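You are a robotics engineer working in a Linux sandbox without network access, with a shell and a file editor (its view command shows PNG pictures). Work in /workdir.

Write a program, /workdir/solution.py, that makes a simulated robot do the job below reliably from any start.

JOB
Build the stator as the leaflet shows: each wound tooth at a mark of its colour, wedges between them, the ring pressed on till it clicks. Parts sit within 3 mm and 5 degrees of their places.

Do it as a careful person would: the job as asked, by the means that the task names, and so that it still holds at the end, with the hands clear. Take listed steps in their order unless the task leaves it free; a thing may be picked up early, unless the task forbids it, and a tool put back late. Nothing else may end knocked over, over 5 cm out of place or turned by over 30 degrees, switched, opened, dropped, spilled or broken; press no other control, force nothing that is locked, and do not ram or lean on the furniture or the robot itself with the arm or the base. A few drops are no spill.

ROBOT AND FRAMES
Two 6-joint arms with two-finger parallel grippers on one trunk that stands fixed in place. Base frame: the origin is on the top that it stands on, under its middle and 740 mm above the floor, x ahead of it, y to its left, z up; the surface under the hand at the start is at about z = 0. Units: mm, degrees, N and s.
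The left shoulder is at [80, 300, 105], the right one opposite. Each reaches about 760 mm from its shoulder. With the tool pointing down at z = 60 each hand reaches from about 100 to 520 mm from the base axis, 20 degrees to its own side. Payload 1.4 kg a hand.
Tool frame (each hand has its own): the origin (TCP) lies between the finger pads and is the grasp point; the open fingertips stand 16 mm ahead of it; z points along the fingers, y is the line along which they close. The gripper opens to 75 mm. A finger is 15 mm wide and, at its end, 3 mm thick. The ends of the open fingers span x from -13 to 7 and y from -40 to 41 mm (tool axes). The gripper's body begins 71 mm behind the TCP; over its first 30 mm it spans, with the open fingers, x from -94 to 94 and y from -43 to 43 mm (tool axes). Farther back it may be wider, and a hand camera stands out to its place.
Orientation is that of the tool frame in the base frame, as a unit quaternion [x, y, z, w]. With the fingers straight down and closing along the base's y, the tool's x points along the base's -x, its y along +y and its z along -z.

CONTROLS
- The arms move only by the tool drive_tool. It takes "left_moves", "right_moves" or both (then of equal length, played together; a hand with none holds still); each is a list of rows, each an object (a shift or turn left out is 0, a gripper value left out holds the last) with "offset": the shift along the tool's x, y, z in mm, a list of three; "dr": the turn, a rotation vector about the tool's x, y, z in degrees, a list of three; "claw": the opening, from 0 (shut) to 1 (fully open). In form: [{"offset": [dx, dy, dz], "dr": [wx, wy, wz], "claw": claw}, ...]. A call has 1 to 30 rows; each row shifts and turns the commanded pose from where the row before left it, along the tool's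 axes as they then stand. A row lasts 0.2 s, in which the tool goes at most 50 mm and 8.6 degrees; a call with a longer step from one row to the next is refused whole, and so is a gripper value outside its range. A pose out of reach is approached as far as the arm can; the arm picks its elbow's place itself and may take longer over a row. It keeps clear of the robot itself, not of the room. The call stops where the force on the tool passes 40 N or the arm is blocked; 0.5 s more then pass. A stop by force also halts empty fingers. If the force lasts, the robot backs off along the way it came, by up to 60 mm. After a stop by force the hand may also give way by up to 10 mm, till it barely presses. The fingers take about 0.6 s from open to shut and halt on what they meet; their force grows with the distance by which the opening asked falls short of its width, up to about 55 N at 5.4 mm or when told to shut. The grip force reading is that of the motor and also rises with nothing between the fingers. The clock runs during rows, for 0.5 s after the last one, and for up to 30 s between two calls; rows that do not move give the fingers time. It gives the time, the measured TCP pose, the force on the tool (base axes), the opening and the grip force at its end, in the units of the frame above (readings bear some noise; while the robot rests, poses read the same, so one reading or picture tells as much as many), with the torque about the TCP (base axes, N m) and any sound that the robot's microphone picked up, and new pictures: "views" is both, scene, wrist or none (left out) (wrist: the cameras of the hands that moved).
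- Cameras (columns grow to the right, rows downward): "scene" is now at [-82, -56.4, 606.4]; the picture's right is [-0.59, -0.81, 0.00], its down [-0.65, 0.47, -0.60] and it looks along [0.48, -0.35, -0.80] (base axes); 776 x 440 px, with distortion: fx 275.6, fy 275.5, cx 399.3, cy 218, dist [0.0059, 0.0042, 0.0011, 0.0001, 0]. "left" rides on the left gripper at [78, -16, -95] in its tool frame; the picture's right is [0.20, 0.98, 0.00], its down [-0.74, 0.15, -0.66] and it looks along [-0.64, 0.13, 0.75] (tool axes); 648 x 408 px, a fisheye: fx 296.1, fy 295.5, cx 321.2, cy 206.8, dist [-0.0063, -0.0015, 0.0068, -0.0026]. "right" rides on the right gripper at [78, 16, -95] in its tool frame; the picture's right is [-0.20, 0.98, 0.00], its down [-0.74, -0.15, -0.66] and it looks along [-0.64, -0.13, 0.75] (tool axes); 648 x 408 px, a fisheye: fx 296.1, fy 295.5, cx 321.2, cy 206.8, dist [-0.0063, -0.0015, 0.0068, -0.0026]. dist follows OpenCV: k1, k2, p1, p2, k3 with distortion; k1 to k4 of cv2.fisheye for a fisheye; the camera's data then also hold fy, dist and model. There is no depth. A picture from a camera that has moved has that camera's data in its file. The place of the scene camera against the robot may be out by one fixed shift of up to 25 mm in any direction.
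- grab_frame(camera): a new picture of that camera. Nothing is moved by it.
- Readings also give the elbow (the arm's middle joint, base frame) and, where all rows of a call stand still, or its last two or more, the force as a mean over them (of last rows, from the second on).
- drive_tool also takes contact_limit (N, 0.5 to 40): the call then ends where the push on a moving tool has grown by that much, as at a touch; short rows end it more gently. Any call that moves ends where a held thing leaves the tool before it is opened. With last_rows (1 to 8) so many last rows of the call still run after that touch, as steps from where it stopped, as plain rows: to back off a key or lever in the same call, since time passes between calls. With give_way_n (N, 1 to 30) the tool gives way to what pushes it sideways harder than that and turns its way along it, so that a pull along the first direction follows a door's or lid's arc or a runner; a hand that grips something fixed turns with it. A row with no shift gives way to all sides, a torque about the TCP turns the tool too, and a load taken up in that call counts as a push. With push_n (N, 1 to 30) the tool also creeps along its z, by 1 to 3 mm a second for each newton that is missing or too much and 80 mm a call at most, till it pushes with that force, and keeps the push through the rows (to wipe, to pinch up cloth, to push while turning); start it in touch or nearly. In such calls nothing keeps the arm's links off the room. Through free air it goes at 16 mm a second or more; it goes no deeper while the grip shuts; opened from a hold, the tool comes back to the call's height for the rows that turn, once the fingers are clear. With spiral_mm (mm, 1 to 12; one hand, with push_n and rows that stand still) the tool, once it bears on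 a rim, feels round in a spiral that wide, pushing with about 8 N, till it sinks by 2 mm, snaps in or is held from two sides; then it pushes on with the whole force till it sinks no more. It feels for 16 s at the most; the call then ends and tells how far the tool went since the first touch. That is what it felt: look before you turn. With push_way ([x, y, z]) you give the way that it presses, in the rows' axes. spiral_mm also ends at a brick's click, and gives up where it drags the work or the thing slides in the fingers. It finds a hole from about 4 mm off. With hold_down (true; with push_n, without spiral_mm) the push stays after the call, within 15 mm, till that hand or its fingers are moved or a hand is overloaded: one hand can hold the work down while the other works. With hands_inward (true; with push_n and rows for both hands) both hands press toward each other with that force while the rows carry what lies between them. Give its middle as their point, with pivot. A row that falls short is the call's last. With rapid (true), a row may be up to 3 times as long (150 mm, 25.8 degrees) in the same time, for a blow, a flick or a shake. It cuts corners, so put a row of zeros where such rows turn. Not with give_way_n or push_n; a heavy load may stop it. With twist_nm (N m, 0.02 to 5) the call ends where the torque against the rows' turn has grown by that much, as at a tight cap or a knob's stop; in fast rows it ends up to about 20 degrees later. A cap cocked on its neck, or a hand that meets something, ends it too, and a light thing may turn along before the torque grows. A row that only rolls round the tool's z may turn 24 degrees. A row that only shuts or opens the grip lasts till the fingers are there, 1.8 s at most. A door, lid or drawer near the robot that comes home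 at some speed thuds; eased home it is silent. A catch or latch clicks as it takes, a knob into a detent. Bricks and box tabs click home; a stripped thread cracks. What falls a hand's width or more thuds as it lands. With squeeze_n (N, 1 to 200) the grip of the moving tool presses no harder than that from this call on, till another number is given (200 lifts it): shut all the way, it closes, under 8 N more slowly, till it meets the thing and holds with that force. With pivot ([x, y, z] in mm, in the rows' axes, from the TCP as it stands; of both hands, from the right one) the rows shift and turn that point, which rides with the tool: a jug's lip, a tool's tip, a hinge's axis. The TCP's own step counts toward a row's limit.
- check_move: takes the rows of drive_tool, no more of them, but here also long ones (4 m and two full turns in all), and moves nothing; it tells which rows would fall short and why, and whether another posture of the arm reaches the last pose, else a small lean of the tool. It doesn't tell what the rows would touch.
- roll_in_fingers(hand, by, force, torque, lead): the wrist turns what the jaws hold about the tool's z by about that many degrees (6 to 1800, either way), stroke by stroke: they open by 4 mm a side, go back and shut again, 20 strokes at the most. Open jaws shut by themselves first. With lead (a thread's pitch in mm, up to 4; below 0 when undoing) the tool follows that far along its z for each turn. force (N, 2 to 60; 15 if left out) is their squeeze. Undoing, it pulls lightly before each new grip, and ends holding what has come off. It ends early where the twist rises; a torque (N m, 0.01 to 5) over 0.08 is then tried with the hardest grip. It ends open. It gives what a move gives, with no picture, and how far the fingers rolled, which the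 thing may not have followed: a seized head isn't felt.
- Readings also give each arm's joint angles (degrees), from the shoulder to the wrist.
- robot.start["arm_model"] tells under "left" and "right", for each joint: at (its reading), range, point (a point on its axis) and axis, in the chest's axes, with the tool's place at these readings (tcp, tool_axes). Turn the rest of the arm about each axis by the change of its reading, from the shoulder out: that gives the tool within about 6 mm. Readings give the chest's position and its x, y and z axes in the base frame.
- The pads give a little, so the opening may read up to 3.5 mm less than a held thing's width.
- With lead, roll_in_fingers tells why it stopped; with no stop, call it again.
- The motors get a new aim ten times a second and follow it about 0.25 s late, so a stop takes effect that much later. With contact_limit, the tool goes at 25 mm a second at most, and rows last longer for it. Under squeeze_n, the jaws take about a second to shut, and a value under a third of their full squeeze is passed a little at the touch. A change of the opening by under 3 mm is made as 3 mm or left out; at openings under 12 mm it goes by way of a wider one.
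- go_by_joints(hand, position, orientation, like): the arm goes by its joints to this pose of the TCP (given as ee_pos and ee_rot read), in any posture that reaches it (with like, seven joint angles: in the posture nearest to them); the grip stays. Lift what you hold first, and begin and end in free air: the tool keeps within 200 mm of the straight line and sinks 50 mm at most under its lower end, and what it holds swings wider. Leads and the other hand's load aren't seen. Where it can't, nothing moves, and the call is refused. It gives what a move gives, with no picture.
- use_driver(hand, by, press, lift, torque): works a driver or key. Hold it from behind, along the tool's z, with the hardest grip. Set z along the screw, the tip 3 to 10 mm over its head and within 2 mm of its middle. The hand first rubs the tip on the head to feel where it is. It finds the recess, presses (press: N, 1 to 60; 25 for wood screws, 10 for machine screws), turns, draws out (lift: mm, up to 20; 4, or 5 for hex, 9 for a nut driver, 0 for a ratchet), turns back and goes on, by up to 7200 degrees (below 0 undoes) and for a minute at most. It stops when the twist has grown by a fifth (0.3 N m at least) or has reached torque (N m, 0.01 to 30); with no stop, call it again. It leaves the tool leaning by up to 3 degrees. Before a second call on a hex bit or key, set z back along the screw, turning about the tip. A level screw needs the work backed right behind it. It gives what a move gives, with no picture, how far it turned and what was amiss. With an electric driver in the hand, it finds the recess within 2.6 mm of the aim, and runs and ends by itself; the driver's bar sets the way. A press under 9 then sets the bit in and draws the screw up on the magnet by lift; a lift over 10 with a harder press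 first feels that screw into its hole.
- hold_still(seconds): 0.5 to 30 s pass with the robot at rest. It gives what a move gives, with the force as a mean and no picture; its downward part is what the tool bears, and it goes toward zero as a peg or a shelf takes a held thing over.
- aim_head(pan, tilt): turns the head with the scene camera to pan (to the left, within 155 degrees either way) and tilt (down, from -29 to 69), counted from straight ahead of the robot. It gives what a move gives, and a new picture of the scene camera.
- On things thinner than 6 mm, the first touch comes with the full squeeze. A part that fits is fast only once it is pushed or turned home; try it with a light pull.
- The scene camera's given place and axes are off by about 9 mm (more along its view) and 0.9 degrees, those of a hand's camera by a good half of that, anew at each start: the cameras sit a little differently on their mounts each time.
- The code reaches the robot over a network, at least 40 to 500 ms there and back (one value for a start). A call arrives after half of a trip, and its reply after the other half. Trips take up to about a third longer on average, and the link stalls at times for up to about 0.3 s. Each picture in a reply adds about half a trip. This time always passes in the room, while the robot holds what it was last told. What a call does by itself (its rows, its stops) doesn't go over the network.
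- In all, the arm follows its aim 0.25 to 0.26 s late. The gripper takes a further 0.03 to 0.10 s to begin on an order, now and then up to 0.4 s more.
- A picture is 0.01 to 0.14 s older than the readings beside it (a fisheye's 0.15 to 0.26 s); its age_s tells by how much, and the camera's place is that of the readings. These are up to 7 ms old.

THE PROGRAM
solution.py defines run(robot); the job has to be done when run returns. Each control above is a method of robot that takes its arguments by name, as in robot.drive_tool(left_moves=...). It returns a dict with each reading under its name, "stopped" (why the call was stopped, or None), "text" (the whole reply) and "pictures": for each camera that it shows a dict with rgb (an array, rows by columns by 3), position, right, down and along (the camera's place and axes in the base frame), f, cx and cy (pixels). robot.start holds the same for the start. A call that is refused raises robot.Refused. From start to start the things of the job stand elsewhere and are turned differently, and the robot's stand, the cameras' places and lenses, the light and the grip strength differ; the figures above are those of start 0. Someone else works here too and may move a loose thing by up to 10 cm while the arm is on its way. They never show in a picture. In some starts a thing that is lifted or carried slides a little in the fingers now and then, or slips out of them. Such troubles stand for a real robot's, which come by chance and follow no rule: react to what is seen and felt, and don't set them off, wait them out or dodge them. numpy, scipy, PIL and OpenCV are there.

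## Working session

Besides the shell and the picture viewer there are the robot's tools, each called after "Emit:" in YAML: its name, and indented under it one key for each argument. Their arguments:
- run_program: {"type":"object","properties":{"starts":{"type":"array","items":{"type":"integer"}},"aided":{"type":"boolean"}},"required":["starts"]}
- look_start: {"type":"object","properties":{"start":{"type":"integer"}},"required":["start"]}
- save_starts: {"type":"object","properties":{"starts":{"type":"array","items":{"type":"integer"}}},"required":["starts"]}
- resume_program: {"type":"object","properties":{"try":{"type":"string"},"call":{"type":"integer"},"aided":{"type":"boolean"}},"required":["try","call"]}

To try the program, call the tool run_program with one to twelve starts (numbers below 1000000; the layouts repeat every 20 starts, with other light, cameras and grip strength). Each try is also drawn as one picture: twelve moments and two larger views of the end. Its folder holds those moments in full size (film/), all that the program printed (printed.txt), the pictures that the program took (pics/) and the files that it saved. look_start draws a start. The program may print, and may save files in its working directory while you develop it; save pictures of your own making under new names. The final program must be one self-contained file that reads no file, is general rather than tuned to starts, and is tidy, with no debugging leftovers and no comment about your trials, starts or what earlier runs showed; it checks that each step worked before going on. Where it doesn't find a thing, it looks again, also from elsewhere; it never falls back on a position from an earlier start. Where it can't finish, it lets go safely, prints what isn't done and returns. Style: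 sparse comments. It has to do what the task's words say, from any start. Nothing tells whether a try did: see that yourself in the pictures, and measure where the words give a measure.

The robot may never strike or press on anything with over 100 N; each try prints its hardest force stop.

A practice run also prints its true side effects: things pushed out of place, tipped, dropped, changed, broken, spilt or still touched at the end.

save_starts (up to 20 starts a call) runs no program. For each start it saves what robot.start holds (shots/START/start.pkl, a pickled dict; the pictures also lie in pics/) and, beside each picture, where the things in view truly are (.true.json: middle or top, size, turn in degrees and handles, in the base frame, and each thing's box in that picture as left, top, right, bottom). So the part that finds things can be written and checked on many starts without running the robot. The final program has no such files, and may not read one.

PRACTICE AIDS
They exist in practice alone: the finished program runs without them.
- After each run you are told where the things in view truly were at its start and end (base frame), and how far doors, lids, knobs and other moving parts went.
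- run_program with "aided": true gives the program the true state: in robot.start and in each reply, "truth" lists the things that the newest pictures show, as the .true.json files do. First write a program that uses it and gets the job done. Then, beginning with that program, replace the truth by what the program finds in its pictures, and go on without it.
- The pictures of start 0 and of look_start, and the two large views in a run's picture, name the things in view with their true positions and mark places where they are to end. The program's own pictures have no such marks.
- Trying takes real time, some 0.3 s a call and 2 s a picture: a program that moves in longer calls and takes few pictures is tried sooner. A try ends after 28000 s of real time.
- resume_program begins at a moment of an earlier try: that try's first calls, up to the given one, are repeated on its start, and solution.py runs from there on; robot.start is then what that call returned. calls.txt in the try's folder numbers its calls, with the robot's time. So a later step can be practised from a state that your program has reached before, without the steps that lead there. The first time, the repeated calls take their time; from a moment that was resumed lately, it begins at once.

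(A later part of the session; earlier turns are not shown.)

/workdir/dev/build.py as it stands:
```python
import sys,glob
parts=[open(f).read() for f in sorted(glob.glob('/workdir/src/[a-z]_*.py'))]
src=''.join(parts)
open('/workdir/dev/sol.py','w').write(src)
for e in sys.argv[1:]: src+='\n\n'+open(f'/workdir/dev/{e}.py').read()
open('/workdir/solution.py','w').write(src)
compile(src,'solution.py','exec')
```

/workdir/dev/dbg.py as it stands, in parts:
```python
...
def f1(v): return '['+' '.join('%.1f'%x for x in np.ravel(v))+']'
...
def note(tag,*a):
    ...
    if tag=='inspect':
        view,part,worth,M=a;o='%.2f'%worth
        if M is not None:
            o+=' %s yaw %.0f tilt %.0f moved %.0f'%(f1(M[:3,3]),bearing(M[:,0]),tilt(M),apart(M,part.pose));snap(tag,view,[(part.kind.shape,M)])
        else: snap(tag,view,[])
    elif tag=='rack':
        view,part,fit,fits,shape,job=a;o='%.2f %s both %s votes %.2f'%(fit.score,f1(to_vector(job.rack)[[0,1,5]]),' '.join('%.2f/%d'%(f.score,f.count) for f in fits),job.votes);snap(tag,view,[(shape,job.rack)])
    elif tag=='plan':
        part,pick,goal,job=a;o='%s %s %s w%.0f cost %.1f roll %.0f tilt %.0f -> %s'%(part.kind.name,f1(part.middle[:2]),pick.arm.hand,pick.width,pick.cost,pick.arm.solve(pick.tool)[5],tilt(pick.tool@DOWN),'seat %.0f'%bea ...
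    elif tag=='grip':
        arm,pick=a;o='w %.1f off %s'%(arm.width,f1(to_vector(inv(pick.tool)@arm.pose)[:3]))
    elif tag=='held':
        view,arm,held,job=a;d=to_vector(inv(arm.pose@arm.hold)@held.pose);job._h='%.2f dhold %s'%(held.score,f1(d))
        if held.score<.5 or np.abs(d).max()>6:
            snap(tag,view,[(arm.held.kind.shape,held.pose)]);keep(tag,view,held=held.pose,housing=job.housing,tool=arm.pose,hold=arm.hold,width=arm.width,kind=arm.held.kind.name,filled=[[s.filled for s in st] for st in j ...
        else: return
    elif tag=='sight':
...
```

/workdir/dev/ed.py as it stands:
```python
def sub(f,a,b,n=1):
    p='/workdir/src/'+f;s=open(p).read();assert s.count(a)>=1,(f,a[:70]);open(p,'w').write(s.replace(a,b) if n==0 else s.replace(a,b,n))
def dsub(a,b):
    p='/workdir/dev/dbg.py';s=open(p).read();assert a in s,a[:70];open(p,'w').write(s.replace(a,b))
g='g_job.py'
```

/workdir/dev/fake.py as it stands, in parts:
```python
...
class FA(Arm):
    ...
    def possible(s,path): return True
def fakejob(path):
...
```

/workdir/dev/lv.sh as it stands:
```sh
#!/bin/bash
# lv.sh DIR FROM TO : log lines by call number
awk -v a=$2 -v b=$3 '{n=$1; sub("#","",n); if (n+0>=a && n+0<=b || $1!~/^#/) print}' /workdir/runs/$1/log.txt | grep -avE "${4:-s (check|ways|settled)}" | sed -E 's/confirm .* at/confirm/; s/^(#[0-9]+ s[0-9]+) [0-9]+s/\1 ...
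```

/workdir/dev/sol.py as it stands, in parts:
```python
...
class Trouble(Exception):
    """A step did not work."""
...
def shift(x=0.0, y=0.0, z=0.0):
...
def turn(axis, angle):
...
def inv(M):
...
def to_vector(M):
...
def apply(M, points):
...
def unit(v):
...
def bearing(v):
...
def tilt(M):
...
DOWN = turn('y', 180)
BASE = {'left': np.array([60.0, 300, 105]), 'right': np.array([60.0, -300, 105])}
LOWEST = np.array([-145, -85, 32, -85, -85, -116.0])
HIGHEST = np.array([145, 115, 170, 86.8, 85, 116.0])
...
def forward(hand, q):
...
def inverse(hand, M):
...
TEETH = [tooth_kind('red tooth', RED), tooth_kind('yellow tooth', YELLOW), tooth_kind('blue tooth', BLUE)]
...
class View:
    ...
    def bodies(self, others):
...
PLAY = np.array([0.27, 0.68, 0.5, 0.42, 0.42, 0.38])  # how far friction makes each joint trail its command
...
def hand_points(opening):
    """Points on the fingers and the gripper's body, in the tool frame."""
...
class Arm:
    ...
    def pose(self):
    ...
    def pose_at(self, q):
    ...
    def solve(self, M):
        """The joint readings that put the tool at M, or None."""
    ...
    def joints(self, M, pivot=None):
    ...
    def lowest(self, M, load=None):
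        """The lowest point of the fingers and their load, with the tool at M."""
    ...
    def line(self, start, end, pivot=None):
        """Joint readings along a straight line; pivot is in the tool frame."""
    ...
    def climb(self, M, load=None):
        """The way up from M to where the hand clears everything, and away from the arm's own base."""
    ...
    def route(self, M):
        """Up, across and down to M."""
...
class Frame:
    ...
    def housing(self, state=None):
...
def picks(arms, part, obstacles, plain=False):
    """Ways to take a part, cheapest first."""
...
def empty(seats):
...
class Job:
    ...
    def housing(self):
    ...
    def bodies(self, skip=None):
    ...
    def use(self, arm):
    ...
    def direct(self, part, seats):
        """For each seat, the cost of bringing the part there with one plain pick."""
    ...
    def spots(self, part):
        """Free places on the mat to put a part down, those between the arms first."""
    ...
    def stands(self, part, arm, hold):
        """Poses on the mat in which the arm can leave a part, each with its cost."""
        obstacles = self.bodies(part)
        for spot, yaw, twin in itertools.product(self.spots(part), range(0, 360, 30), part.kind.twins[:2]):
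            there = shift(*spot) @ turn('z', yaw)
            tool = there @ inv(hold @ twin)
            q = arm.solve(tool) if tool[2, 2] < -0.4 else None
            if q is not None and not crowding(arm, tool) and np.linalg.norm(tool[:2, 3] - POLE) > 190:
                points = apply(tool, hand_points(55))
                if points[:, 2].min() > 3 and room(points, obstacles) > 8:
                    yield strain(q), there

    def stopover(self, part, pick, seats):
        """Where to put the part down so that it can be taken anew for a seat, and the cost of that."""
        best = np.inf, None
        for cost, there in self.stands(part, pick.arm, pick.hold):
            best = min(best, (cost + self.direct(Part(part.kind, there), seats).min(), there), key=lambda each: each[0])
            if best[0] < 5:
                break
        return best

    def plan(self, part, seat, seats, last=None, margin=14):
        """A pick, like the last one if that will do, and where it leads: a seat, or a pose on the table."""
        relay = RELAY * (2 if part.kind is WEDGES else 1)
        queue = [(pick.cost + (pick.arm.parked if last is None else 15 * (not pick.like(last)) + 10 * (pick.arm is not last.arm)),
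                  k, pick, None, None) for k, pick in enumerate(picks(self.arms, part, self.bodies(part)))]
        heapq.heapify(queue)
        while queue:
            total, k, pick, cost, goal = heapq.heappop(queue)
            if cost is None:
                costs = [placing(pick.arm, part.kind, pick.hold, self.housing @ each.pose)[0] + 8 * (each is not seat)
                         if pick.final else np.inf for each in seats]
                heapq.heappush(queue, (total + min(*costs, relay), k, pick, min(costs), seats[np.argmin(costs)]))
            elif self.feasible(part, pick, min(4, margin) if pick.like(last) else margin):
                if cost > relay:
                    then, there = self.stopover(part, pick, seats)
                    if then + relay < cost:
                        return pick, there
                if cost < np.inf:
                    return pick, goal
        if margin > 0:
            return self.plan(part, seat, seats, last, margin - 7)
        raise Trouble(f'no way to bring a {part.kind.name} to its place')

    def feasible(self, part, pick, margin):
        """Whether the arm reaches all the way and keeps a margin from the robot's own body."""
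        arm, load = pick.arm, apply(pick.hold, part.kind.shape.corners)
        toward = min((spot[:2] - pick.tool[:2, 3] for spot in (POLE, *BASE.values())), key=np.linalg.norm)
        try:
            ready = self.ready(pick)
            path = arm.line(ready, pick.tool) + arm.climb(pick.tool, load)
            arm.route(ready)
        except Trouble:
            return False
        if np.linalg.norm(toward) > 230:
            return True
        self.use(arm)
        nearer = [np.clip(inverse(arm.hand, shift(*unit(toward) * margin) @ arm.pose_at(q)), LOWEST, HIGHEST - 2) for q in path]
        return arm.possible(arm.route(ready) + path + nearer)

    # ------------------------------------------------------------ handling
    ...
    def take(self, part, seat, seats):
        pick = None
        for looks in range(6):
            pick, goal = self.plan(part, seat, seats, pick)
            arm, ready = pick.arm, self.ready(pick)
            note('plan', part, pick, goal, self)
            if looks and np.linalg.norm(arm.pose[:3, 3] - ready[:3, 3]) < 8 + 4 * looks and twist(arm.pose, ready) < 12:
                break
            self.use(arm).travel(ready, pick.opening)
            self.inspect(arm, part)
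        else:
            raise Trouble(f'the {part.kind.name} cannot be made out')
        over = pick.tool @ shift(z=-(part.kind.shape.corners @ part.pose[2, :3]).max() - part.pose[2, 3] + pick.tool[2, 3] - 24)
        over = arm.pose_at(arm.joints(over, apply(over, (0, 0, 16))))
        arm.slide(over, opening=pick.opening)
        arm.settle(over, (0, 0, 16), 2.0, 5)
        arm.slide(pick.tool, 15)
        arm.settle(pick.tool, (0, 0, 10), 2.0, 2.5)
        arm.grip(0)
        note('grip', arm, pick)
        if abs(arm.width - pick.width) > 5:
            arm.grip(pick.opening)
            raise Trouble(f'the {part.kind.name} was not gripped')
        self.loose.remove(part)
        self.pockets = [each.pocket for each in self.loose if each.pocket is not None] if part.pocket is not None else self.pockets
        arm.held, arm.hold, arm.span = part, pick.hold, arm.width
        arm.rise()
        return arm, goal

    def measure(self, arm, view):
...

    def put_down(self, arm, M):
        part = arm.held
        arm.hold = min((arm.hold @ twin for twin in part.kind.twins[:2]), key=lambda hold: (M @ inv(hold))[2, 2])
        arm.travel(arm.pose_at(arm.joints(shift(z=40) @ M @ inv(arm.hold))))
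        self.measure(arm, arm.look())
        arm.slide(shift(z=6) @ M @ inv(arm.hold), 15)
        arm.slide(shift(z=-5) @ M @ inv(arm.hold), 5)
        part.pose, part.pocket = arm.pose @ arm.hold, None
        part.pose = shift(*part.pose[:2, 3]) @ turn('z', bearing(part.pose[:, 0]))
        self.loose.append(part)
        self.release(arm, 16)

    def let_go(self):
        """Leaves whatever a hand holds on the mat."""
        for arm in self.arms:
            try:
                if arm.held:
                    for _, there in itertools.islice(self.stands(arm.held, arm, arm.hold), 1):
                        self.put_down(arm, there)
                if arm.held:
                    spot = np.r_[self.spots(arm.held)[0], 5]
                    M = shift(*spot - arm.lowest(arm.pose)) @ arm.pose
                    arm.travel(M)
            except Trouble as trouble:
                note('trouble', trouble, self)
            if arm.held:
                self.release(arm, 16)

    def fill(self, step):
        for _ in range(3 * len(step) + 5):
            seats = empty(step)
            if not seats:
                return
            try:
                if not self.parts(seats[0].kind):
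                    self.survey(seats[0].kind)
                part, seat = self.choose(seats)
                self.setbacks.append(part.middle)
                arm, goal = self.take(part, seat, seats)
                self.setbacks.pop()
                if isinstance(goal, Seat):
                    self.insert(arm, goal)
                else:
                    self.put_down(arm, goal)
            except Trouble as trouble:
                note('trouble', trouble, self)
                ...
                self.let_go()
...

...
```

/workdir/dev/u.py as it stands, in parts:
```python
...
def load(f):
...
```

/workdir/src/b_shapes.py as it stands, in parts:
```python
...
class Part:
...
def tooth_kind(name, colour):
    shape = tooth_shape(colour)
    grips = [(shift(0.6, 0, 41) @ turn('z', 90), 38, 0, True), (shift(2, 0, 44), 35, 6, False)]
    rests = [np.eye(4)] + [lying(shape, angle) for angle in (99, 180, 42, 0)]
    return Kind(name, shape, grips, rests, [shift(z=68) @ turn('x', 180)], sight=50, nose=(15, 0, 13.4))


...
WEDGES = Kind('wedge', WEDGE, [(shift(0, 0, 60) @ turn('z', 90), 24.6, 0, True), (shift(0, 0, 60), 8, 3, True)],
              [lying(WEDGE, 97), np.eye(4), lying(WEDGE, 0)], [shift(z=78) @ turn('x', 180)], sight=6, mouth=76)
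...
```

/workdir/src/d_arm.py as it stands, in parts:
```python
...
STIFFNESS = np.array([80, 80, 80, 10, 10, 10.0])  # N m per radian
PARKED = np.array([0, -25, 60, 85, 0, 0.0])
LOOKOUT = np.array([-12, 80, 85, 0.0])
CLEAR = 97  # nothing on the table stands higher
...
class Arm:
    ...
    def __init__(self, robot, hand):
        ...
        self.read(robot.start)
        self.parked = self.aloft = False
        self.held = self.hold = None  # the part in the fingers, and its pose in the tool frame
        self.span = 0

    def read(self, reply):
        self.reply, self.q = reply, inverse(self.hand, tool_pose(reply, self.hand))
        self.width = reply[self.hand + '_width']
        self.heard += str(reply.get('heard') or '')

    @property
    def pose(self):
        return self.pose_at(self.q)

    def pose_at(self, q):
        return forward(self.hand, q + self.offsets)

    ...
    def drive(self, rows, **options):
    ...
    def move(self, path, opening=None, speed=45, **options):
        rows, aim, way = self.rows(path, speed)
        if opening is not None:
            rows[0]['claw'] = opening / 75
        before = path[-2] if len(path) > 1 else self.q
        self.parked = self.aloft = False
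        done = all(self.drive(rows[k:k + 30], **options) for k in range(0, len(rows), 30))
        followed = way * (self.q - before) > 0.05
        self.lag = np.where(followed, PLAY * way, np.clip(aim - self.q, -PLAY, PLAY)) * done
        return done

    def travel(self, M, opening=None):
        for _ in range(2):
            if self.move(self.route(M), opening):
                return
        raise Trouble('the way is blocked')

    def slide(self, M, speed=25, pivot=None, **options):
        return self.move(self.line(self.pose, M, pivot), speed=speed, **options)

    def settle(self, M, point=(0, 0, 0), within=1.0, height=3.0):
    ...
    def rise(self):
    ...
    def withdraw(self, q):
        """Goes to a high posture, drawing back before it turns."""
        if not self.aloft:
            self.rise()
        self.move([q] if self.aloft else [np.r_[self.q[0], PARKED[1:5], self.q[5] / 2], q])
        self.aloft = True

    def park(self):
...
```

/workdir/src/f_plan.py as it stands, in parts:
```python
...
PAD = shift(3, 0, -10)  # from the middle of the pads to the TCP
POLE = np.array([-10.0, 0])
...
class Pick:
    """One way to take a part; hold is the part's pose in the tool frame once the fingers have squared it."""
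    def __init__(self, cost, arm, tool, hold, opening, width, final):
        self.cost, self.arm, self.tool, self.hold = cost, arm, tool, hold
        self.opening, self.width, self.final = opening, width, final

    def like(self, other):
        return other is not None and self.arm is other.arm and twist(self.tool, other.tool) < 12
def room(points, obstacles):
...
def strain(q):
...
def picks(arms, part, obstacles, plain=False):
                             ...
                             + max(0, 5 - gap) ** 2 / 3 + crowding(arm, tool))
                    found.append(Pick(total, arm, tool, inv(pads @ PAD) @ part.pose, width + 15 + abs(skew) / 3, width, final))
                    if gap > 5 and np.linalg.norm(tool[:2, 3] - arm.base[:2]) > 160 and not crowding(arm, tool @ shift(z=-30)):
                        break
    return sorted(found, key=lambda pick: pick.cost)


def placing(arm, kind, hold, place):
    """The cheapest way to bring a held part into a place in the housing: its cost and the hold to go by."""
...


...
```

```bash
cd /workdir/dev; export OMP_NUM_THREADS=1; cat > t5.py <<'E'
from u import *
for s in (61,63):
  D=[d for d in pickle.load(open(f'../runs/039_start{s}/lags.pkl','rb')) if d][:70]
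  for g in (1,.5,.3,.15):
    E={'left':np.eye(4),'right':np.eye(4)};n={'left':0,'right':0};R=[];P=[];S=[]
    for d in D:
        h=d['hand'];C=forward(h,d['c']);c=inverse(h,E[h]@C);before=([d['q0']]+list(d['path']))[-2]
        fol=d['way']*(d['q']-before)>.05
        lag=np.where(fol,PLAY*d['way'],np.clip(c-d['q'],-PLAY,PLAY))
        pred=c-PLAY*d['way']
        e=to_vector(inv(forward(h,pred))@forward(h,d['q']))
        if d['q'][1]>0 and n[h]>2: (R if d['n']>4 else S).append(np.linalg.norm(e[:3]));P.append((c-d['q']-lag)[3])
        n[h]+=1;k=max(g,1/(n[h]+1)) if g<1 else 1
        E[h]=forward(h,c+k*(d['q']+lag-c))@inv(C)
    print(s,g,'big n%d rms %.1f max %.1f; small n%d rms %.1f; pitch sd %.2f max %.2f'%(len(R),np.sqrt(np.mean(np.square(R))),max(R),len(S),np.sqrt(np.mean(np.square(S))),np.std(P),np.abs(P).max()))
E
python t5.py
```

```text
61 1 big n6 rms 4.0 max 7.3; small n28 rms 3.5; pitch sd 0.39 max 0.99
61 0.5 big n6 rms 4.6 max 7.4; small n28 rms 3.0; pitch sd 0.29 max 0.70
61 0.3 big n6 rms 4.7 max 7.7; small n28 rms 3.0; pitch sd 0.28 max 0.74
61 0.15 big n6 rms 4.7 max 7.3; small n28 rms 3.3; pitch sd 0.29 max 0.82
63 1 big n8 rms 5.5 max 11.3; small n16 rms 3.3; pitch sd 0.50 max 1.16
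63 0.5 big n8 rms 4.8 max 7.1; small n16 rms 3.6; pitch sd 0.40 max 1.05
63 0.3 big n8 rms 4.7 max 6.7; small n16 rms 3.6; pitch sd 0.37 max 0.97
63 0.15 big n8 rms 4.6 max 6.4; small n16 rms 3.6; pitch sd 0.35 max 0.95
```

```bash
cd /workdir/dev
python - <<'E'
from ed import *
sub('d_arm.py',"""        rows, aim, way = self.rows(path, speed)
        if opening is not None:
            rows[0]['claw'] = opening / 75
        before = path[-2] if len(path) > 1 else self.q
        self.parked = self.aloft = False
        done = all(self.drive(rows[k:k + 30], **options) for k in range(0, len(rows), 30))
        followed = way * (self.q - before) > 0.05
        self.lag = np.where(followed, PLAY * way, np.clip(aim - self.q, -PLAY, PLAY)) * done
        return done
""","""        self.parked = self.aloft = False
        for _ in range(3):
            rows, aim, way = self.rows(path, speed)
            if opening is not None:
                rows[0]['claw'] = opening / 75
            before = path[-2] if len(path) > 1 else self.q
            done = all(self.drive(rows[k:k + 30], **options) for k in range(0, len(rows), 30))
            followed = way * (self.q - before) > 0.05
            self.lag = np.where(followed, PLAY * way, np.clip(aim - self.q, -PLAY, PLAY)) * done
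            if 'joint 4 at its end' not in self.reply['text']:
                break
            self.lag[3] = np.clip(88.3 - self.q[3], 1, 3)  # the command has run ahead of the wrist
            path = path[np.linalg.norm(np.array(path) - self.q, axis=1).argmin():]
        return done
""")
sub('d_arm.py',"""        if not self.aloft:
            self.rise()
        self.move([q] if self.aloft else [np.r_[self.q[0], PARKED[1:5], self.q[5] / 2], q])
        self.aloft = True
""","""        for _ in range(2):
            if not self.aloft:
                self.rise()
            self.aloft = self.move([q] if self.aloft else [np.r_[self.q[0], PARKED[1:5], self.q[5] / 2], q])
            if self.aloft:
                return
        raise Trouble(f'the {self.hand} arm cannot withdraw')
""")
sub('d_arm.py',"PARKED = np.array([0, -25, 60, 85, 0, 0.0])\nLOOKOUT = np.array([-12, 80, 85, 0.0])","PARKED = np.array([0, -25, 60, 83, 0, 0.0])\nLOOKOUT = np.array([-12, 80, 84, 0.0])")
E
grep -a " check " ../runs/037_start69/log.txt | head -200 | tail -150 | cut -d' ' -f5- | sed -E 's/; another.*//; s/left hand would fall short: //' | cut -c1-130 | sort | uniq -c | sort -rn | head -12; ls ../runs/037_start69/state* | head -5;  ls ../runs/039_start63/state* | head -5
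```

```text
      4 row 4, 5, 6, 7, 8, 9, 14, 15, 16, 17, 18, 19 (row 4: the arm would meet the robot's body; short by 4.0 mm and 0.0 degrees;
      3 row 9, 16, 17, 18, 19, 20, 21 (row 9: the arm would meet the robot's body; short by 4.0 mm and 0.0 degrees
      3 row 7, 8, 9, 15, 16, 17, 18, 19, 20 (row 7: the arm would meet the robot's body; short by 6.0 mm and 0.0 degrees
      2 row 9, 17, 18, 19, 20, 21 (row 9: the arm would meet the robot's body; short by 8.0 mm and 0.0 degrees
      2 row 9, 17, 18, 19, 20, 21 (row 9: the arm would meet the robot's body; short by 4.0 mm and 0.0 degrees
      2 row 9, 10, 16, 17, 18, 19, 20, 21 (row 9: the arm would meet the robot's body; short by 20.0 mm and 1.0 degrees
      2 row 9, 10, 11, 17, 18, 19, 20, 21, 22, 23 (row 9: the arm would meet the robot's body; short by 9.0 mm and 0.0 degrees; an
      2 row 9, 10, 11, 12, 13, 17, 18, 19, 20, 21, 22, 23 (row 9: the arm would meet the robot's body; short by 9.0 mm and 0.0 deg
      2 row 8, 9, 16, 17, 18, 19, 20 (row 8: the arm would meet the robot's body; short by 16.0 mm and 1.0 degrees
      2 row 8, 9, 15, 16, 17, 18, 19 (row 8: the arm would meet the robot's body; short by 19.0 mm and 0.0 degrees
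      2 row 8, 9, 10, 16, 17, 18, 19, 20, 21 (row 8: the arm would meet the robot's body; short by 4.0 mm and 0.0 degrees
      2 row 8, 9, 10, 16, 17, 18, 19, 20, 21 (row 8: the arm would meet the robot's body; short by 15.0 mm and 0.0 degrees; anothe
../runs/037_start69/state_1074.pkl
../runs/037_start69/state_1076.pkl
../runs/037_start69/state_1078.pkl
../runs/037_start69/state_1080.pkl
../runs/037_start69/state_1082.pkl
../runs/039_start63/state_1141.pkl
../runs/039_start63/state_1143.pkl
../runs/039_start63/state_1145.pkl
../runs/039_start63/state_1147.pkl
../runs/039_start63/state_1150.pkl
```

```bash
cd /workdir; grep -a " check " runs/039_start63/log.txt | head -330 | tail -120 | cut -d' ' -f5- | sed -E 's/; another.*//; s/ hand would fall short: //; s/the arm would meet the//; s/ and [0-9.]+ degrees.*//' | cut -c1-130 | head -24; python dev/build.py dbg; cd dev; export OMP_NUM_THREADS=1; cat > t6.py <<'E'
from fake import *
for f in ('../runs/039_start63/state_1141.pkl','../runs/037_start69/state_1074.pkl'):
    job=fakejob(f);part=job.parts(TEETH[0])[0];print(part.middle,job.frame.state)
    P=picks(job.arms,part,job.bodies(part));print(len(P))
    for p in P[:200:9]:
        a=p.arm;out=unit((p.tool[:3,3]-a.base)*[1,1,0])
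        print(a.hand,'%.1f'%p.cost,p.width,'in %.0f side %.0f'%(np.degrees(np.arcsin(-p.tool[:3,2]@out)),np.degrees(np.arcsin(np.cross(out,p.tool[:3,2])[2]))),a.solve(p.tool).round(),job.feasible(part,p,7))
E
python t6.py
```

```text
rightrow 19, 20, 21 (row 19:  robot's body; short by 5.0 mm
rightrow 20 (row 20:  robot's body; short by 18.0 mm
rightrow 4, 5, 6, 7, 8, 9, 10, 11, 12, 17, 18, 20, 21, 22, 27 (row 4:  robot's body; short by 22.0 mm an
rightrow 4, 5, 6, 7, 8, 9, 10, 11, 12, 13, 14, 15, 16, 17, 18, 19, 20, 21, 22, 23, 24, 25, 26, 27 (row 4: the arm would meet t
rightrow 18, 19, 20 (row 18:  robot's body; short by 12.0 mm
rightrow 9, 18 (row 9:  robot's body; short by 16.0 mm
rightrow 19, 20 (row 19:  robot's body; short by 5.0 mm
rightrow 1, 17 (row 1: joint 4 at its end (1 is at the shoulder); short by 95.0 mm
rightrow 1, 2, 19, 20 (row 1: joint 4 at its end (1 is at the shoulder); short by 97.0 mm
rightrow 9, 17, 18, 19 (row 9:  robot's body; short by 14.0 mm
rightrow 17, 18, 19 (row 17:  robot's body; short by 13.0 mm
rightrow 18, 19 (row 18:  robot's body; short by 8.0 mm
rightrow 1, 2, 8, 15, 16, 17, 18, 19 (row 1: joint 4 at its end (1 is at the shoulder); short by 175.0 mm
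rightrow 8, 9, 16, 17, 18, 19 (row 8:  robot's body; short by 5.0 mm
rightrow 4, 5, 6, 7, 8, 9, 10, 11, 12, 13, 14, 15, 17, 18, 19, 20, 21, 22, 23, 24 (row 4:  robot's body;
rightrow 18, 19, 20 (row 18:  robot's body; short by 5.0 mm
rightrow 19, 20, 21 (row 19:  robot's body; short by 13.0 mm
rightrow 19 (row 19:  robot's body; short by 16.0 mm
rightrow 18 (row 18:  robot's body; short by 17.0 mm
rightrow 1, 2, 3, 4, 5, 6, 17 (row 1: joint 4 at its end (1 is at the shoulder); short by 184.0 mm
rightrow 1, 8, 15, 16, 17, 18 (row 1: joint 4 at its end (1 is at the shoulder); short by 114.0 mm
rightrow 9, 16, 17, 18, 19, 20 (row 9:  robot's body; short by 13.0 mm
rightrow 8, 9, 16, 17, 18, 19 (row 8:  robot's body; short by 8.0 mm
rightrow 9, 16, 17, 18, 19, 20 (row 9:  robot's body; short by 5.0 mm
[ 111.74 -203.34   33.71] [  -2.34   -0.04    0.92   -1.2    -1.12   -4.65   -2.06   -0.27    0.92    4.07   -0.03   -1.92  338.31 -268.13   59.25]
137
left 4.0 38 in -17 side -10 [-81.  47.  54.  62.  -9. -27.] True
right 8.7 38 in 29 side -6 [ 69.   7. 127.  71.  -4.  -1.] True
right 10.7 35 in 4 side -10 [ 95. -25. 142.  67.  -7.  62.] True
left 11.6 35 in -10 side 17 [ -93.   44.   65.   64.   20. -107.] True
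left 13.0 35 in -9 side 6 [-80.  55.  38.  77.   7.  61.] True
left 14.4 35 in -20 side 36 [-91.  41.  69.  52.  40.  66.] True
right 15.3 35 in 10 side -10 [ 61. -26. 140.  70. -11. -84.] True
right 17.3 35 in 10 side 19 [ 31. -12. 138.  68.  10. -49.] True
right 20.0 35 in 15 side -1 [ 80. -19. 138.  71.   3.  78.] True
right 21.9 38 in 20 side 4 [ 61.  -3. 131.  67.   3.   7.] True
right 23.6 35 in 11 side 29 [ 25.  -3. 137.  69.  15. -40.] True
right 27.7 35 in -10 side 0 [ 93. -48. 149.  65.  -5.  66.] True
right 31.7 35 in -11 side -20 [117. -29. 148.  65. -21.  41.] True
right 34.1 35 in -9 side 30 [  8. -15. 146.  65.  24. -28.] True
right 45.3 35 in -15 side -10 [ 54. -58. 151.  66.  -6. -74.] True
right 51.6 35 in -12 side 41 [ -0.  -2. 146.  66.  30. -18.] True
[139.08 336.95  34.02] [  1.7   -0.95   1.85   2.71  -0.15  -0.87   0.97   0.03   0.65   0.16   0.53  -1.02 343.87 149.41  61.42]
75
right 14.1 38 in -42 side 7 [81. 62. 35. 40.  7. 15.] True
left 19.9 38 in 10 side -18 [ 59. -15. 140.  70.  -8.  38.] True
left 23.0 38 in 13 side -6 [ 14. -31. 142.  76.  -9. -97.] True
left 24.4 38 in 5 side -19 [ 64. -18. 142.  69. -11.  34.] True
left 27.3 38 in 3 side 31 [-33. -10. 143.  71.  15. -42.] True
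left 28.8 38 in 7 side 43 [-35.   6. 140.  72.  17. -34.] True
left 31.6 38 in -8 side 41 [-48.  -2. 146.  70.  22. -26.] True
left 36.2 38 in 18 side -25 [ 60.  -2. 137.  72. -10.  34.] True
left 55.2 38 in 13 side -27 [ 64.  -5. 138.  71. -12.  31.] True
```

```bash
cd /workdir; dev/lv.sh 037_start64 250 394 "s (check|ways)" 140 | grep -av "settled [0-9] .* \[[-0-9. ]* -\?[0-5]\.[0-9]\]$" | head -64
```

```text
#253 s22 plan yellow tooth [144.1 110.5] left w38 cost 0.0 roll 6 tilt 0 -> seat -80
#255 s23 inspect 0.60 [148.4 105.1 -2.8] yaw 30 tilt 1 moved 7
#256 s23 plan yellow tooth [148.9 105.8] left w38 cost 0.0 roll 5 tilt 1 -> seat -80
#259 s23 grip w 38.1 off [1.0 0.1 0.8]
   #261 heard: thud | stopped in row 4 (left hand): the held thing left the tool; the commanded pose is now the measured one
#262 s24 trouble the yellow tooth has slipped out @[260.6 55.8 164.1]
#264 s25 survey rin[445.6 -234.6] yel[231.8 10.9]L blu[384.7 326.8] blu[306.9 192.6] blu[447.1 367.3] rack [227.5 -194.6]
#264 s25 plan yellow tooth [231.8 10.9] right w38 cost 0.0 roll 29 tilt 35 -> seat -80
#266 s26 inspect 0.42 [245.7 -23.7 18.4] yaw 24 tilt 89 moved 4
#266 s26 plan yellow tooth [232.4 7.6] right w38 cost 0.0 roll 25 tilt 35 -> seat -80
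#268 s27 inspect 0.46 [246.4 -23.1 16.8] yaw 24 tilt 89 moved 1
#268 s27 plan yellow tooth [233.0 8.1] right w38 cost 0.0 roll 26 tilt 34 -> seat -80
#273 s27 grip w 38.2 off [1.2 0.7 1.3]
#277 s28 sight 0.94 dhold [0.4 -1.0 1.3 -0.2 -0.0 -0.8] H 0.61 dH [1.5 1.8 3.1]
#282 s29 sight 0.86 dhold [-0.1 -1.0 -0.3 -1.2 0.1 -0.1] H 0.72 dH [1.6 4.1 3.3]
#284 s29 down depth 2.6 of 15.8 nose [2.0 7.2] rot [2.1 -0.5 0.8] F [-2.1 -1.6 2.8]
   #285 the right tool went since the first touch: [-3.4, 0.5, -1.5]
#285 s29 down depth 3.9 of 15.8 nose [0.5 9.8] rot [9.5 -3.3 5.6] F [-5.9 -1.1 6.9]
#287 s30 sight 0.85 dhold [0.5 -1.1 -0.5 -0.6 -0.2 -1.2] H 0.74 dH [0.0 1.2 1.7]
#294 s31 sight 0.87 dhold [-0.0 -0.2 0.3 -0.6 0.0 0.1] H 0.71 dH [0.1 1.8 2.2]
#296 s31 down depth 2.1 of 16.1 nose [-0.2 7.0] rot [2.6 0.3 0.9] F [-2.6 -1.1 2.6]
   #297 the right tool went since the first touch: [-5.6, 10.7, -0.7]
#297 s31 down depth 2.0 of 16.1 nose [-10.0 18.5] rot [5.5 -1.7 1.7] F [-3.0 -3.3 5.6]
#299 s32 sight 0.88 dhold [0.2 0.2 -0.2 0.5 -0.2 0.1] H 0.68 dH [0.2 1.6 2.5]
#304 s33 sight 0.88 dhold [-0.2 -0.0 0.3 -0.3 0.1 0.6] H 0.61 dH [0.4 1.9 2.3]
#310 s33 down depth 1.8 of 15.9 nose [-0.5 7.6] rot [1.9 -0.5 0.8] F [-0.6 -0.8 1.6]
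   #311 the right tool went since the first touch: [-1.9, -0.5, -1.0]
#311 s33 down depth 2.8 of 15.9 nose [-0.2 10.9] rot [9.5 -1.8 6.6] F [-4.1 -1.6 5.4]
#313 s34 trouble the yellow tooth does not go in @[400.7 11.5 102.9]
#319 s35 survey rin[445.7 -234.5] blu[384.5 326.5] blu[307.0 192.5] blu[447.1 367.2] rack [227.8 -194.5]
#321 s36 search rin[445.7 -234.5] blu[384.5 326.5] blu[307.0 192.5] blu[447.1 367.2] yel[144.2 94.8] rack [227.8 -194.5]
#322 s36 plan yellow tooth [144.2 94.8] left w38 cost 0.0 roll -38 tilt 0 -> seat -80
#324 s37 inspect 0.37 [140.8 95.4 -3.1] yaw -24 tilt 1 moved 3
#325 s37 plan yellow tooth [141.6 95.3] left w38 cost 0.0 roll -39 tilt 1 -> seat -80
#328 s37 grip w 38.1 off [-0.2 -0.0 -0.2]
#331 s38 sight 0.84 dhold [0.4 2.1 0.9 0.1 -0.2 0.1] H 0.86 dH [-0.9 -1.7 1.0]
#336 s39 sight 0.84 dhold [0.1 -0.3 -0.1 -0.4 -0.1 0.1] H 0.79 dH [-2.4 -1.0 2.3]
#343 s39 down depth 18.0 of 18.7 nose [0.2 1.4] rot [-0.3 -0.2 0.2] F [-1.3 2.0 -2.5]
#346 s40 confirm [0.1 0.1 -0.8 0.3 0.1 -2.3] TRUE r nan z 42.0 dyaw -2 tilt 180
#346 s40 plan blue tooth [447.1 367.2] left w38 cost 0.0 roll -31 tilt 1 -> seat 80
#348 s41 inspect 0.52 [451.5 369.4 -2.1] yaw -114 tilt 0 moved 4
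#348 s41 plan blue tooth [451.2 368.8] left w38 cost 0.0 roll -30 tilt 0 -> seat 80
#352 s41 grip w 38.1 off [1.4 -0.3 2.2]
#356 s42 sight 0.88 dhold [-0.3 1.1 2.1 0.1 0.4 0.8] H 0.90 dH [-1.4 2.2 0.3]
#361 s43 sight 0.74 dhold [0.1 -0.4 0.1 -0.3 0.0 -0.2] H 0.89 dH [-2.3 2.4 -0.1]
#362 s43 down depth 17.1 of 17.2 nose [0.1 -1.2] rot [0.2 -0.2 0.0] F [-1.0 0.0 -2.1]
#365 s44 confirm [0.3 0.1 -0.6 0.0 -0.2 0.9] TRUE r nan z 42.0 dyaw 1 tilt 0
#365 s44 plan blue tooth [387.7 327.6] left w38 cost 0.0 roll -100 tilt 0 -> seat -40
#367 s45 inspect 0.46 [383.8 328.2 -2.8] yaw -13 tilt 0 moved 3
#367 s45 plan blue tooth [384.5 328.0] left w38 cost 0.0 roll -100 tilt 0 -> seat -40
#370 s45 grip w 38.1 off [-1.5 0.7 -0.4]
#373 s46 sight 0.88 dhold [-0.0 -0.4 -0.8 0.2 0.6 -0.2] H 0.96 dH [0.2 -1.6 0.3]
#377 s47 sight 0.81 dhold [-0.1 -0.2 0.2 -0.4 -0.0 -0.1] H 0.88 dH [-0.7 -2.1 1.8]
#381 s47 down depth 17.1 of 19.9 nose [-0.3 -1.1] rot [-0.2 -0.1 -0.0] F [1.2 -1.3 -2.3]
#384 s48 confirm [-0.3 -0.2 -0.4 0.1 0.5 0.4] TRUE r nan z 42.0 dyaw -0 tilt 0
#384 s48 plan blue tooth [307.0 192.5] left w38 cost 0.0 roll 79 tilt 0 -> seat -160
#386 s49 inspect 0.48 [308.7 197.2 -2.0] yaw -22 tilt 0 moved 5
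#386 s49 plan blue tooth [309.4 196.9] left w38 cost 0.0 roll 82 tilt 0 -> seat -160
#389 s49 grip w 38.1 off [-0.2 0.9 0.9]
   #390 stopped in row 6 (left hand): the held thing left the tool; the commanded pose is now the measured one
#391 s50 trouble the blue tooth has slipped out @[306.0 195.3 145.6]
#393 s51 survey rin[447.1 -235.8] blu[270.2 129.5]L rack [228.9 -195.7]
#393 s51 trouble no way to bring a blue tooth to its place @
#394 s52 survey rin[447.1 -235.7] blu[270.2 129.6]L rack [229.0 -195.8]
```

```bash
cd /workdir/dev; export OMP_NUM_THREADS=1; cat > t7.py <<'E'
from fake import *
job=fakejob('../runs/037_start64/state_393.pkl');part=job.parts(TEETH[2])[0];print(part.middle,part.pose[:3,:3],job.housing[:2,3])
seats=empty(job.steps[2])
P=picks(job.arms,part,job.bodies(part));print(len(P))
for p in P[:14]:
    a=p.arm
    print(a.hand,'%.1f'%p.cost,p.width,'tilt %.0f'%tilt(p.tool@DOWN),'swing %.0f'%np.degrees(np.arccos(abs(p.hold[2,2]))),a.solve(p.tool).round(),job.feasible(part,p,7),len(list(job.stands(part,a,p.hold))))
d=load(sorted(glob.glob('../runs/037_start64/v051*'))[0]);print([t for t in d['truth'] if 'blue' in t['name'] and t['centre'][2]<30])
E
python t7.py
```

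```text
[270.24 129.53  16.62] [[ 0.47 -0.52  0.71]
 [-0.48  0.52  0.7 ]
 [-0.74 -0.67 -0.01]] [348.43  42.47]
4
left 6.0 35 tilt 42 swing 90 [-17. -24. 159.   4. -20.  69.] True 0
left 6.0 35 tilt 42 swing 90 [-45. -32. 163.   5.  -1. -89.] True 0
left 6.0 35 tilt 42 swing 90 [-53. -31. 163.   5.   4. -83.] True 0
left 6.0 35 tilt 42 swing 90 [-23. -27. 161.   4. -16.  74.] True 0
[{'name': 'blue wound tooth', 'centre': [276.0, 128.0, 20.0], 'size': [39.0, 38.0, 68.0], 'yaw': -46.0, 'tilt': 90, 'foot_top_z': [-7.0, 47.0]}]
```

```bash
cd /workdir/dev
python - <<'E'
from ed import *
sub('b_shapes.py',"""    grips = [(shift(0.6, 0, 41) @ turn('z', 90), 38, 0, True), (shift(2, 0, 44), 35, 6, False)]
""","""    grips = [(shift(0.6, 0, 41) @ turn('z', 90), 38, 0, True), (shift(2, 0, 44), 35, 6, False)]
    grips += [(turn('z', 90 + angle) @ shift(0, 1.8, 41), 42, 10, False) for angle in (-42, 42)]
""")
sub('f_plan.py',"""                    found.append(Pick(total, arm, tool, inv(pads @ PAD) @ part.pose, width + 15 + abs(skew) / 3, width, final))
""","""                    found.append(Pick(total, arm, tool, inv(pads @ PAD) @ part.pose, width + 15 + abs(skew) / 3, width,
                                      final and abs(swing) < (70 if part.kind is WEDGES else 35)))
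""")
sub('f_plan.py',"""        self.opening, self.width, self.final = opening, width, final
""","""        self.opening, self.width, self.final = opening, width, final
        self.way_out = []
""")
sub('f_plan.py',"""def placing(arm""","""def way_out(pick, part, away, obstacles):
    \"\"\"Joint readings that lift a gripped part clear, aslant along away if there is room.\"\"\"
    arm, load = pick.arm, apply(pick.hold, part.kind.shape.corners)
    points, low = np.vstack([load, hand_points(pick.width)]), apply(inv(pick.tool), arm.lowest(pick.tool, load))
    for slope, side in itertools.product((1.2, 0.6), (0, 35, -35)) if away.any() else ():
        step = apply(turn('z', side), slope * away) + (0, 0, 1)
        poses = [shift(*step * height + (0, 0, 10)) @ pick.tool for height in (0, 12, 24, 36, 48, 60)]
        path = [arm.joints(M, apply(M, low)) for M in poses]
        if min(room(apply(arm.pose_at(q), points), obstacles) for q in path[1:]) > 7:
            return path + arm.climb(arm.pose_at(path[-1]), load)
    return arm.climb(pick.tool, load)


def placing(arm""")
sub(g,"""        arm, load = pick.arm, apply(pick.hold, part.kind.shape.corners)
        toward = min((spot[:2] - pick.tool[:2, 3] for spot in (POLE, *BASE.values())), key=np.linalg.norm)
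        try:
            ready = self.ready(pick)
            path = arm.line(ready, pick.tool) + arm.climb(pick.tool, load)
            arm.route(ready)
        except Trouble:
            return False
        if np.linalg.norm(toward) > 230:
            return True
        self.use(arm)
        nearer = [np.clip(inverse(arm.hand, shift(*unit(toward) * margin) @ arm.pose_at(q)), LOWEST, HIGHEST - 2) for q in path]
        return arm.possible(arm.route(ready) + path + nearer)
""","""        arm = pick.arm
        away = np.r_[min((pick.tool[:2, 3] - spot[:2] for spot in (POLE, *BASE.values())), key=np.linalg.norm), 0]
        cramped = np.linalg.norm(away) < 150 and part.pocket is None
        try:
            ready = self.ready(pick)
            pick.way_out = way_out(pick, part, unit(away) * cramped, self.bodies(part))
            path = arm.line(ready, pick.tool) + pick.way_out
            arm.route(ready)
        except Trouble:
            return False
        if np.linalg.norm(away) > 230:
            return True
        self.use(arm)
        nearer = [inverse(arm.hand, shift(*-unit(away) * margin) @ arm.pose_at(q)) for q in path]
        return arm.possible(arm.route(ready) + path + list(np.clip(nearer, LOWEST, HIGHEST - 2)))
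""")
sub(g,"""        arm.held, arm.hold, arm.span = part, pick.hold, arm.width
        arm.rise()
""","""        arm.held, arm.hold, arm.span = part, pick.hold, arm.width
        arm.move(pick.way_out)
        arm.rise()
""")
sub(g,"""        for spot, yaw, twin in itertools.product(self.spots(part), range(0, 360, 30), part.kind.twins[:2]):
            there = shift(*spot) @ turn('z', yaw)
            tool = there @ inv(hold @ twin)
            q = arm.solve(tool) if tool[2, 2] < -0.4 else None
""","""        rests = [np.eye(4)] if abs(hold[2, 2]) > 0.4 else part.kind.rests
        for spot, rest, twin, yaw in itertools.product(self.spots(part), rests, part.kind.twins[:2], range(0, 360, 30)):
            there = shift(*spot) @ turn('z', yaw) @ rest
            tool = there @ inv(hold @ twin)
            q = arm.solve(tool) if tool[2, 2] < (-0.4 if tilt(rest) < 1 else -0.9) else None
""")
sub(g,"""                    yield strain(q), there
""","""                    yield strain(q), there, hold @ twin
""")
sub(g,"""        for cost, there in self.stands(part, pick.arm, pick.hold):
            best = min(best, (cost + self.direct(Part(part.kind, there), seats).min(), there), key=lambda each: each[0])
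            if best[0] < 5:
                break
        return best
""","""        for cost, there, hold in itertools.islice(self.stands(part, pick.arm, pick.hold), 60):
            cost += self.direct(Part(part.kind, there), seats).min()
            if cost < best[0]:
                best = cost, (there, hold)
            if cost < 5:
                break
        return best
""")
sub(g,"""                    for _, there in itertools.islice(self.stands(arm.held, arm, arm.hold), 1):
                        self.put_down(arm, there)
""","""                    for _, there, hold in itertools.islice(self.stands(arm.held, arm, arm.hold), 1):
                        self.put_down(arm, there, hold)
""")
sub(g,"self.put_down(arm, goal)","self.put_down(arm, *goal)")
sub(g,"""    def put_down(self, arm, M):
        part = arm.held
        arm.hold = min((arm.hold @ twin for twin in part.kind.twins[:2]), key=lambda hold: (M @ inv(hold))[2, 2])
""","""    def put_down(self, arm, M, hold):
        part, arm.hold = arm.held, hold
""")
sub(g,"""        part.pose, part.pocket = arm.pose @ arm.hold, None
        part.pose = shift(*part.pose[:2, 3]) @ turn('z', bearing(part.pose[:, 0]))
""","""        part.pose, part.pocket = M, None
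""")
sub(g,"""                heapq.heappush(queue, (total + min(*costs, relay), k,""","""                detour = relay * (1 if abs(pick.hold[2, 2]) > 0.4 else 2)
                heapq.heappush(queue, (total + min(*costs, detour), k,""")
dsub("'table '+f1(goal[:2,3])","'table '+f1(goal[0][:2,3])+' tilt %.0f'%tilt(goal[0])")
E
cd ..; python dev/build.py dbg; cd dev; export OMP_NUM_THREADS=1; cat > t7.py <<'E'
from fake import *
for f,k in (('037_start64/state_393',2),('039_start63/state_1141',0),('037_start69/state_1074',0)):
    job=fakejob(f'../runs/{f}.pkl');part=job.parts(TEETH[k])[0]
    seats=empty(job.steps[k]);t=time.time()
    P=picks(job.arms,part,job.bodies(part));print(len(P),time.time()-t)
    p,goal=job.plan(part,seats[0],seats);a=p.arm;print(time.time()-t)
    print(a.hand,'%.1f'%p.cost,p.width,'tilt %.0f'%tilt(p.tool@DOWN),'swing %.0f'%np.degrees(np.arccos(abs(p.hold[2,2]))),a.solve(p.tool).round(),goal if isinstance(goal,Seat) else goal[0][:3,3],len(p.way_out))
E
python t7.py
```

```text
42 0.20065903663635254
0.6467361450195312
left 6.0 35 tilt 42 swing 90 [-17. -24. 159.   4. -20.  69.] [110.  110.   19.5] 5
254 0.352264404296875
0.7246096134185791
right 6.0 38 tilt 30 swing 30 [ 65.   7. 127.  71.  -1.   3.] <sol.Seat object at 0x7f3d031c72f0> 9
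129 0.20868301391601562
0.42440295219421387
left 16.5 38 tilt 14 swing 10 [ 47. -20. 140.  70.  -1.  51.] <sol.Seat object at 0x7f3d031c2810> 9
```

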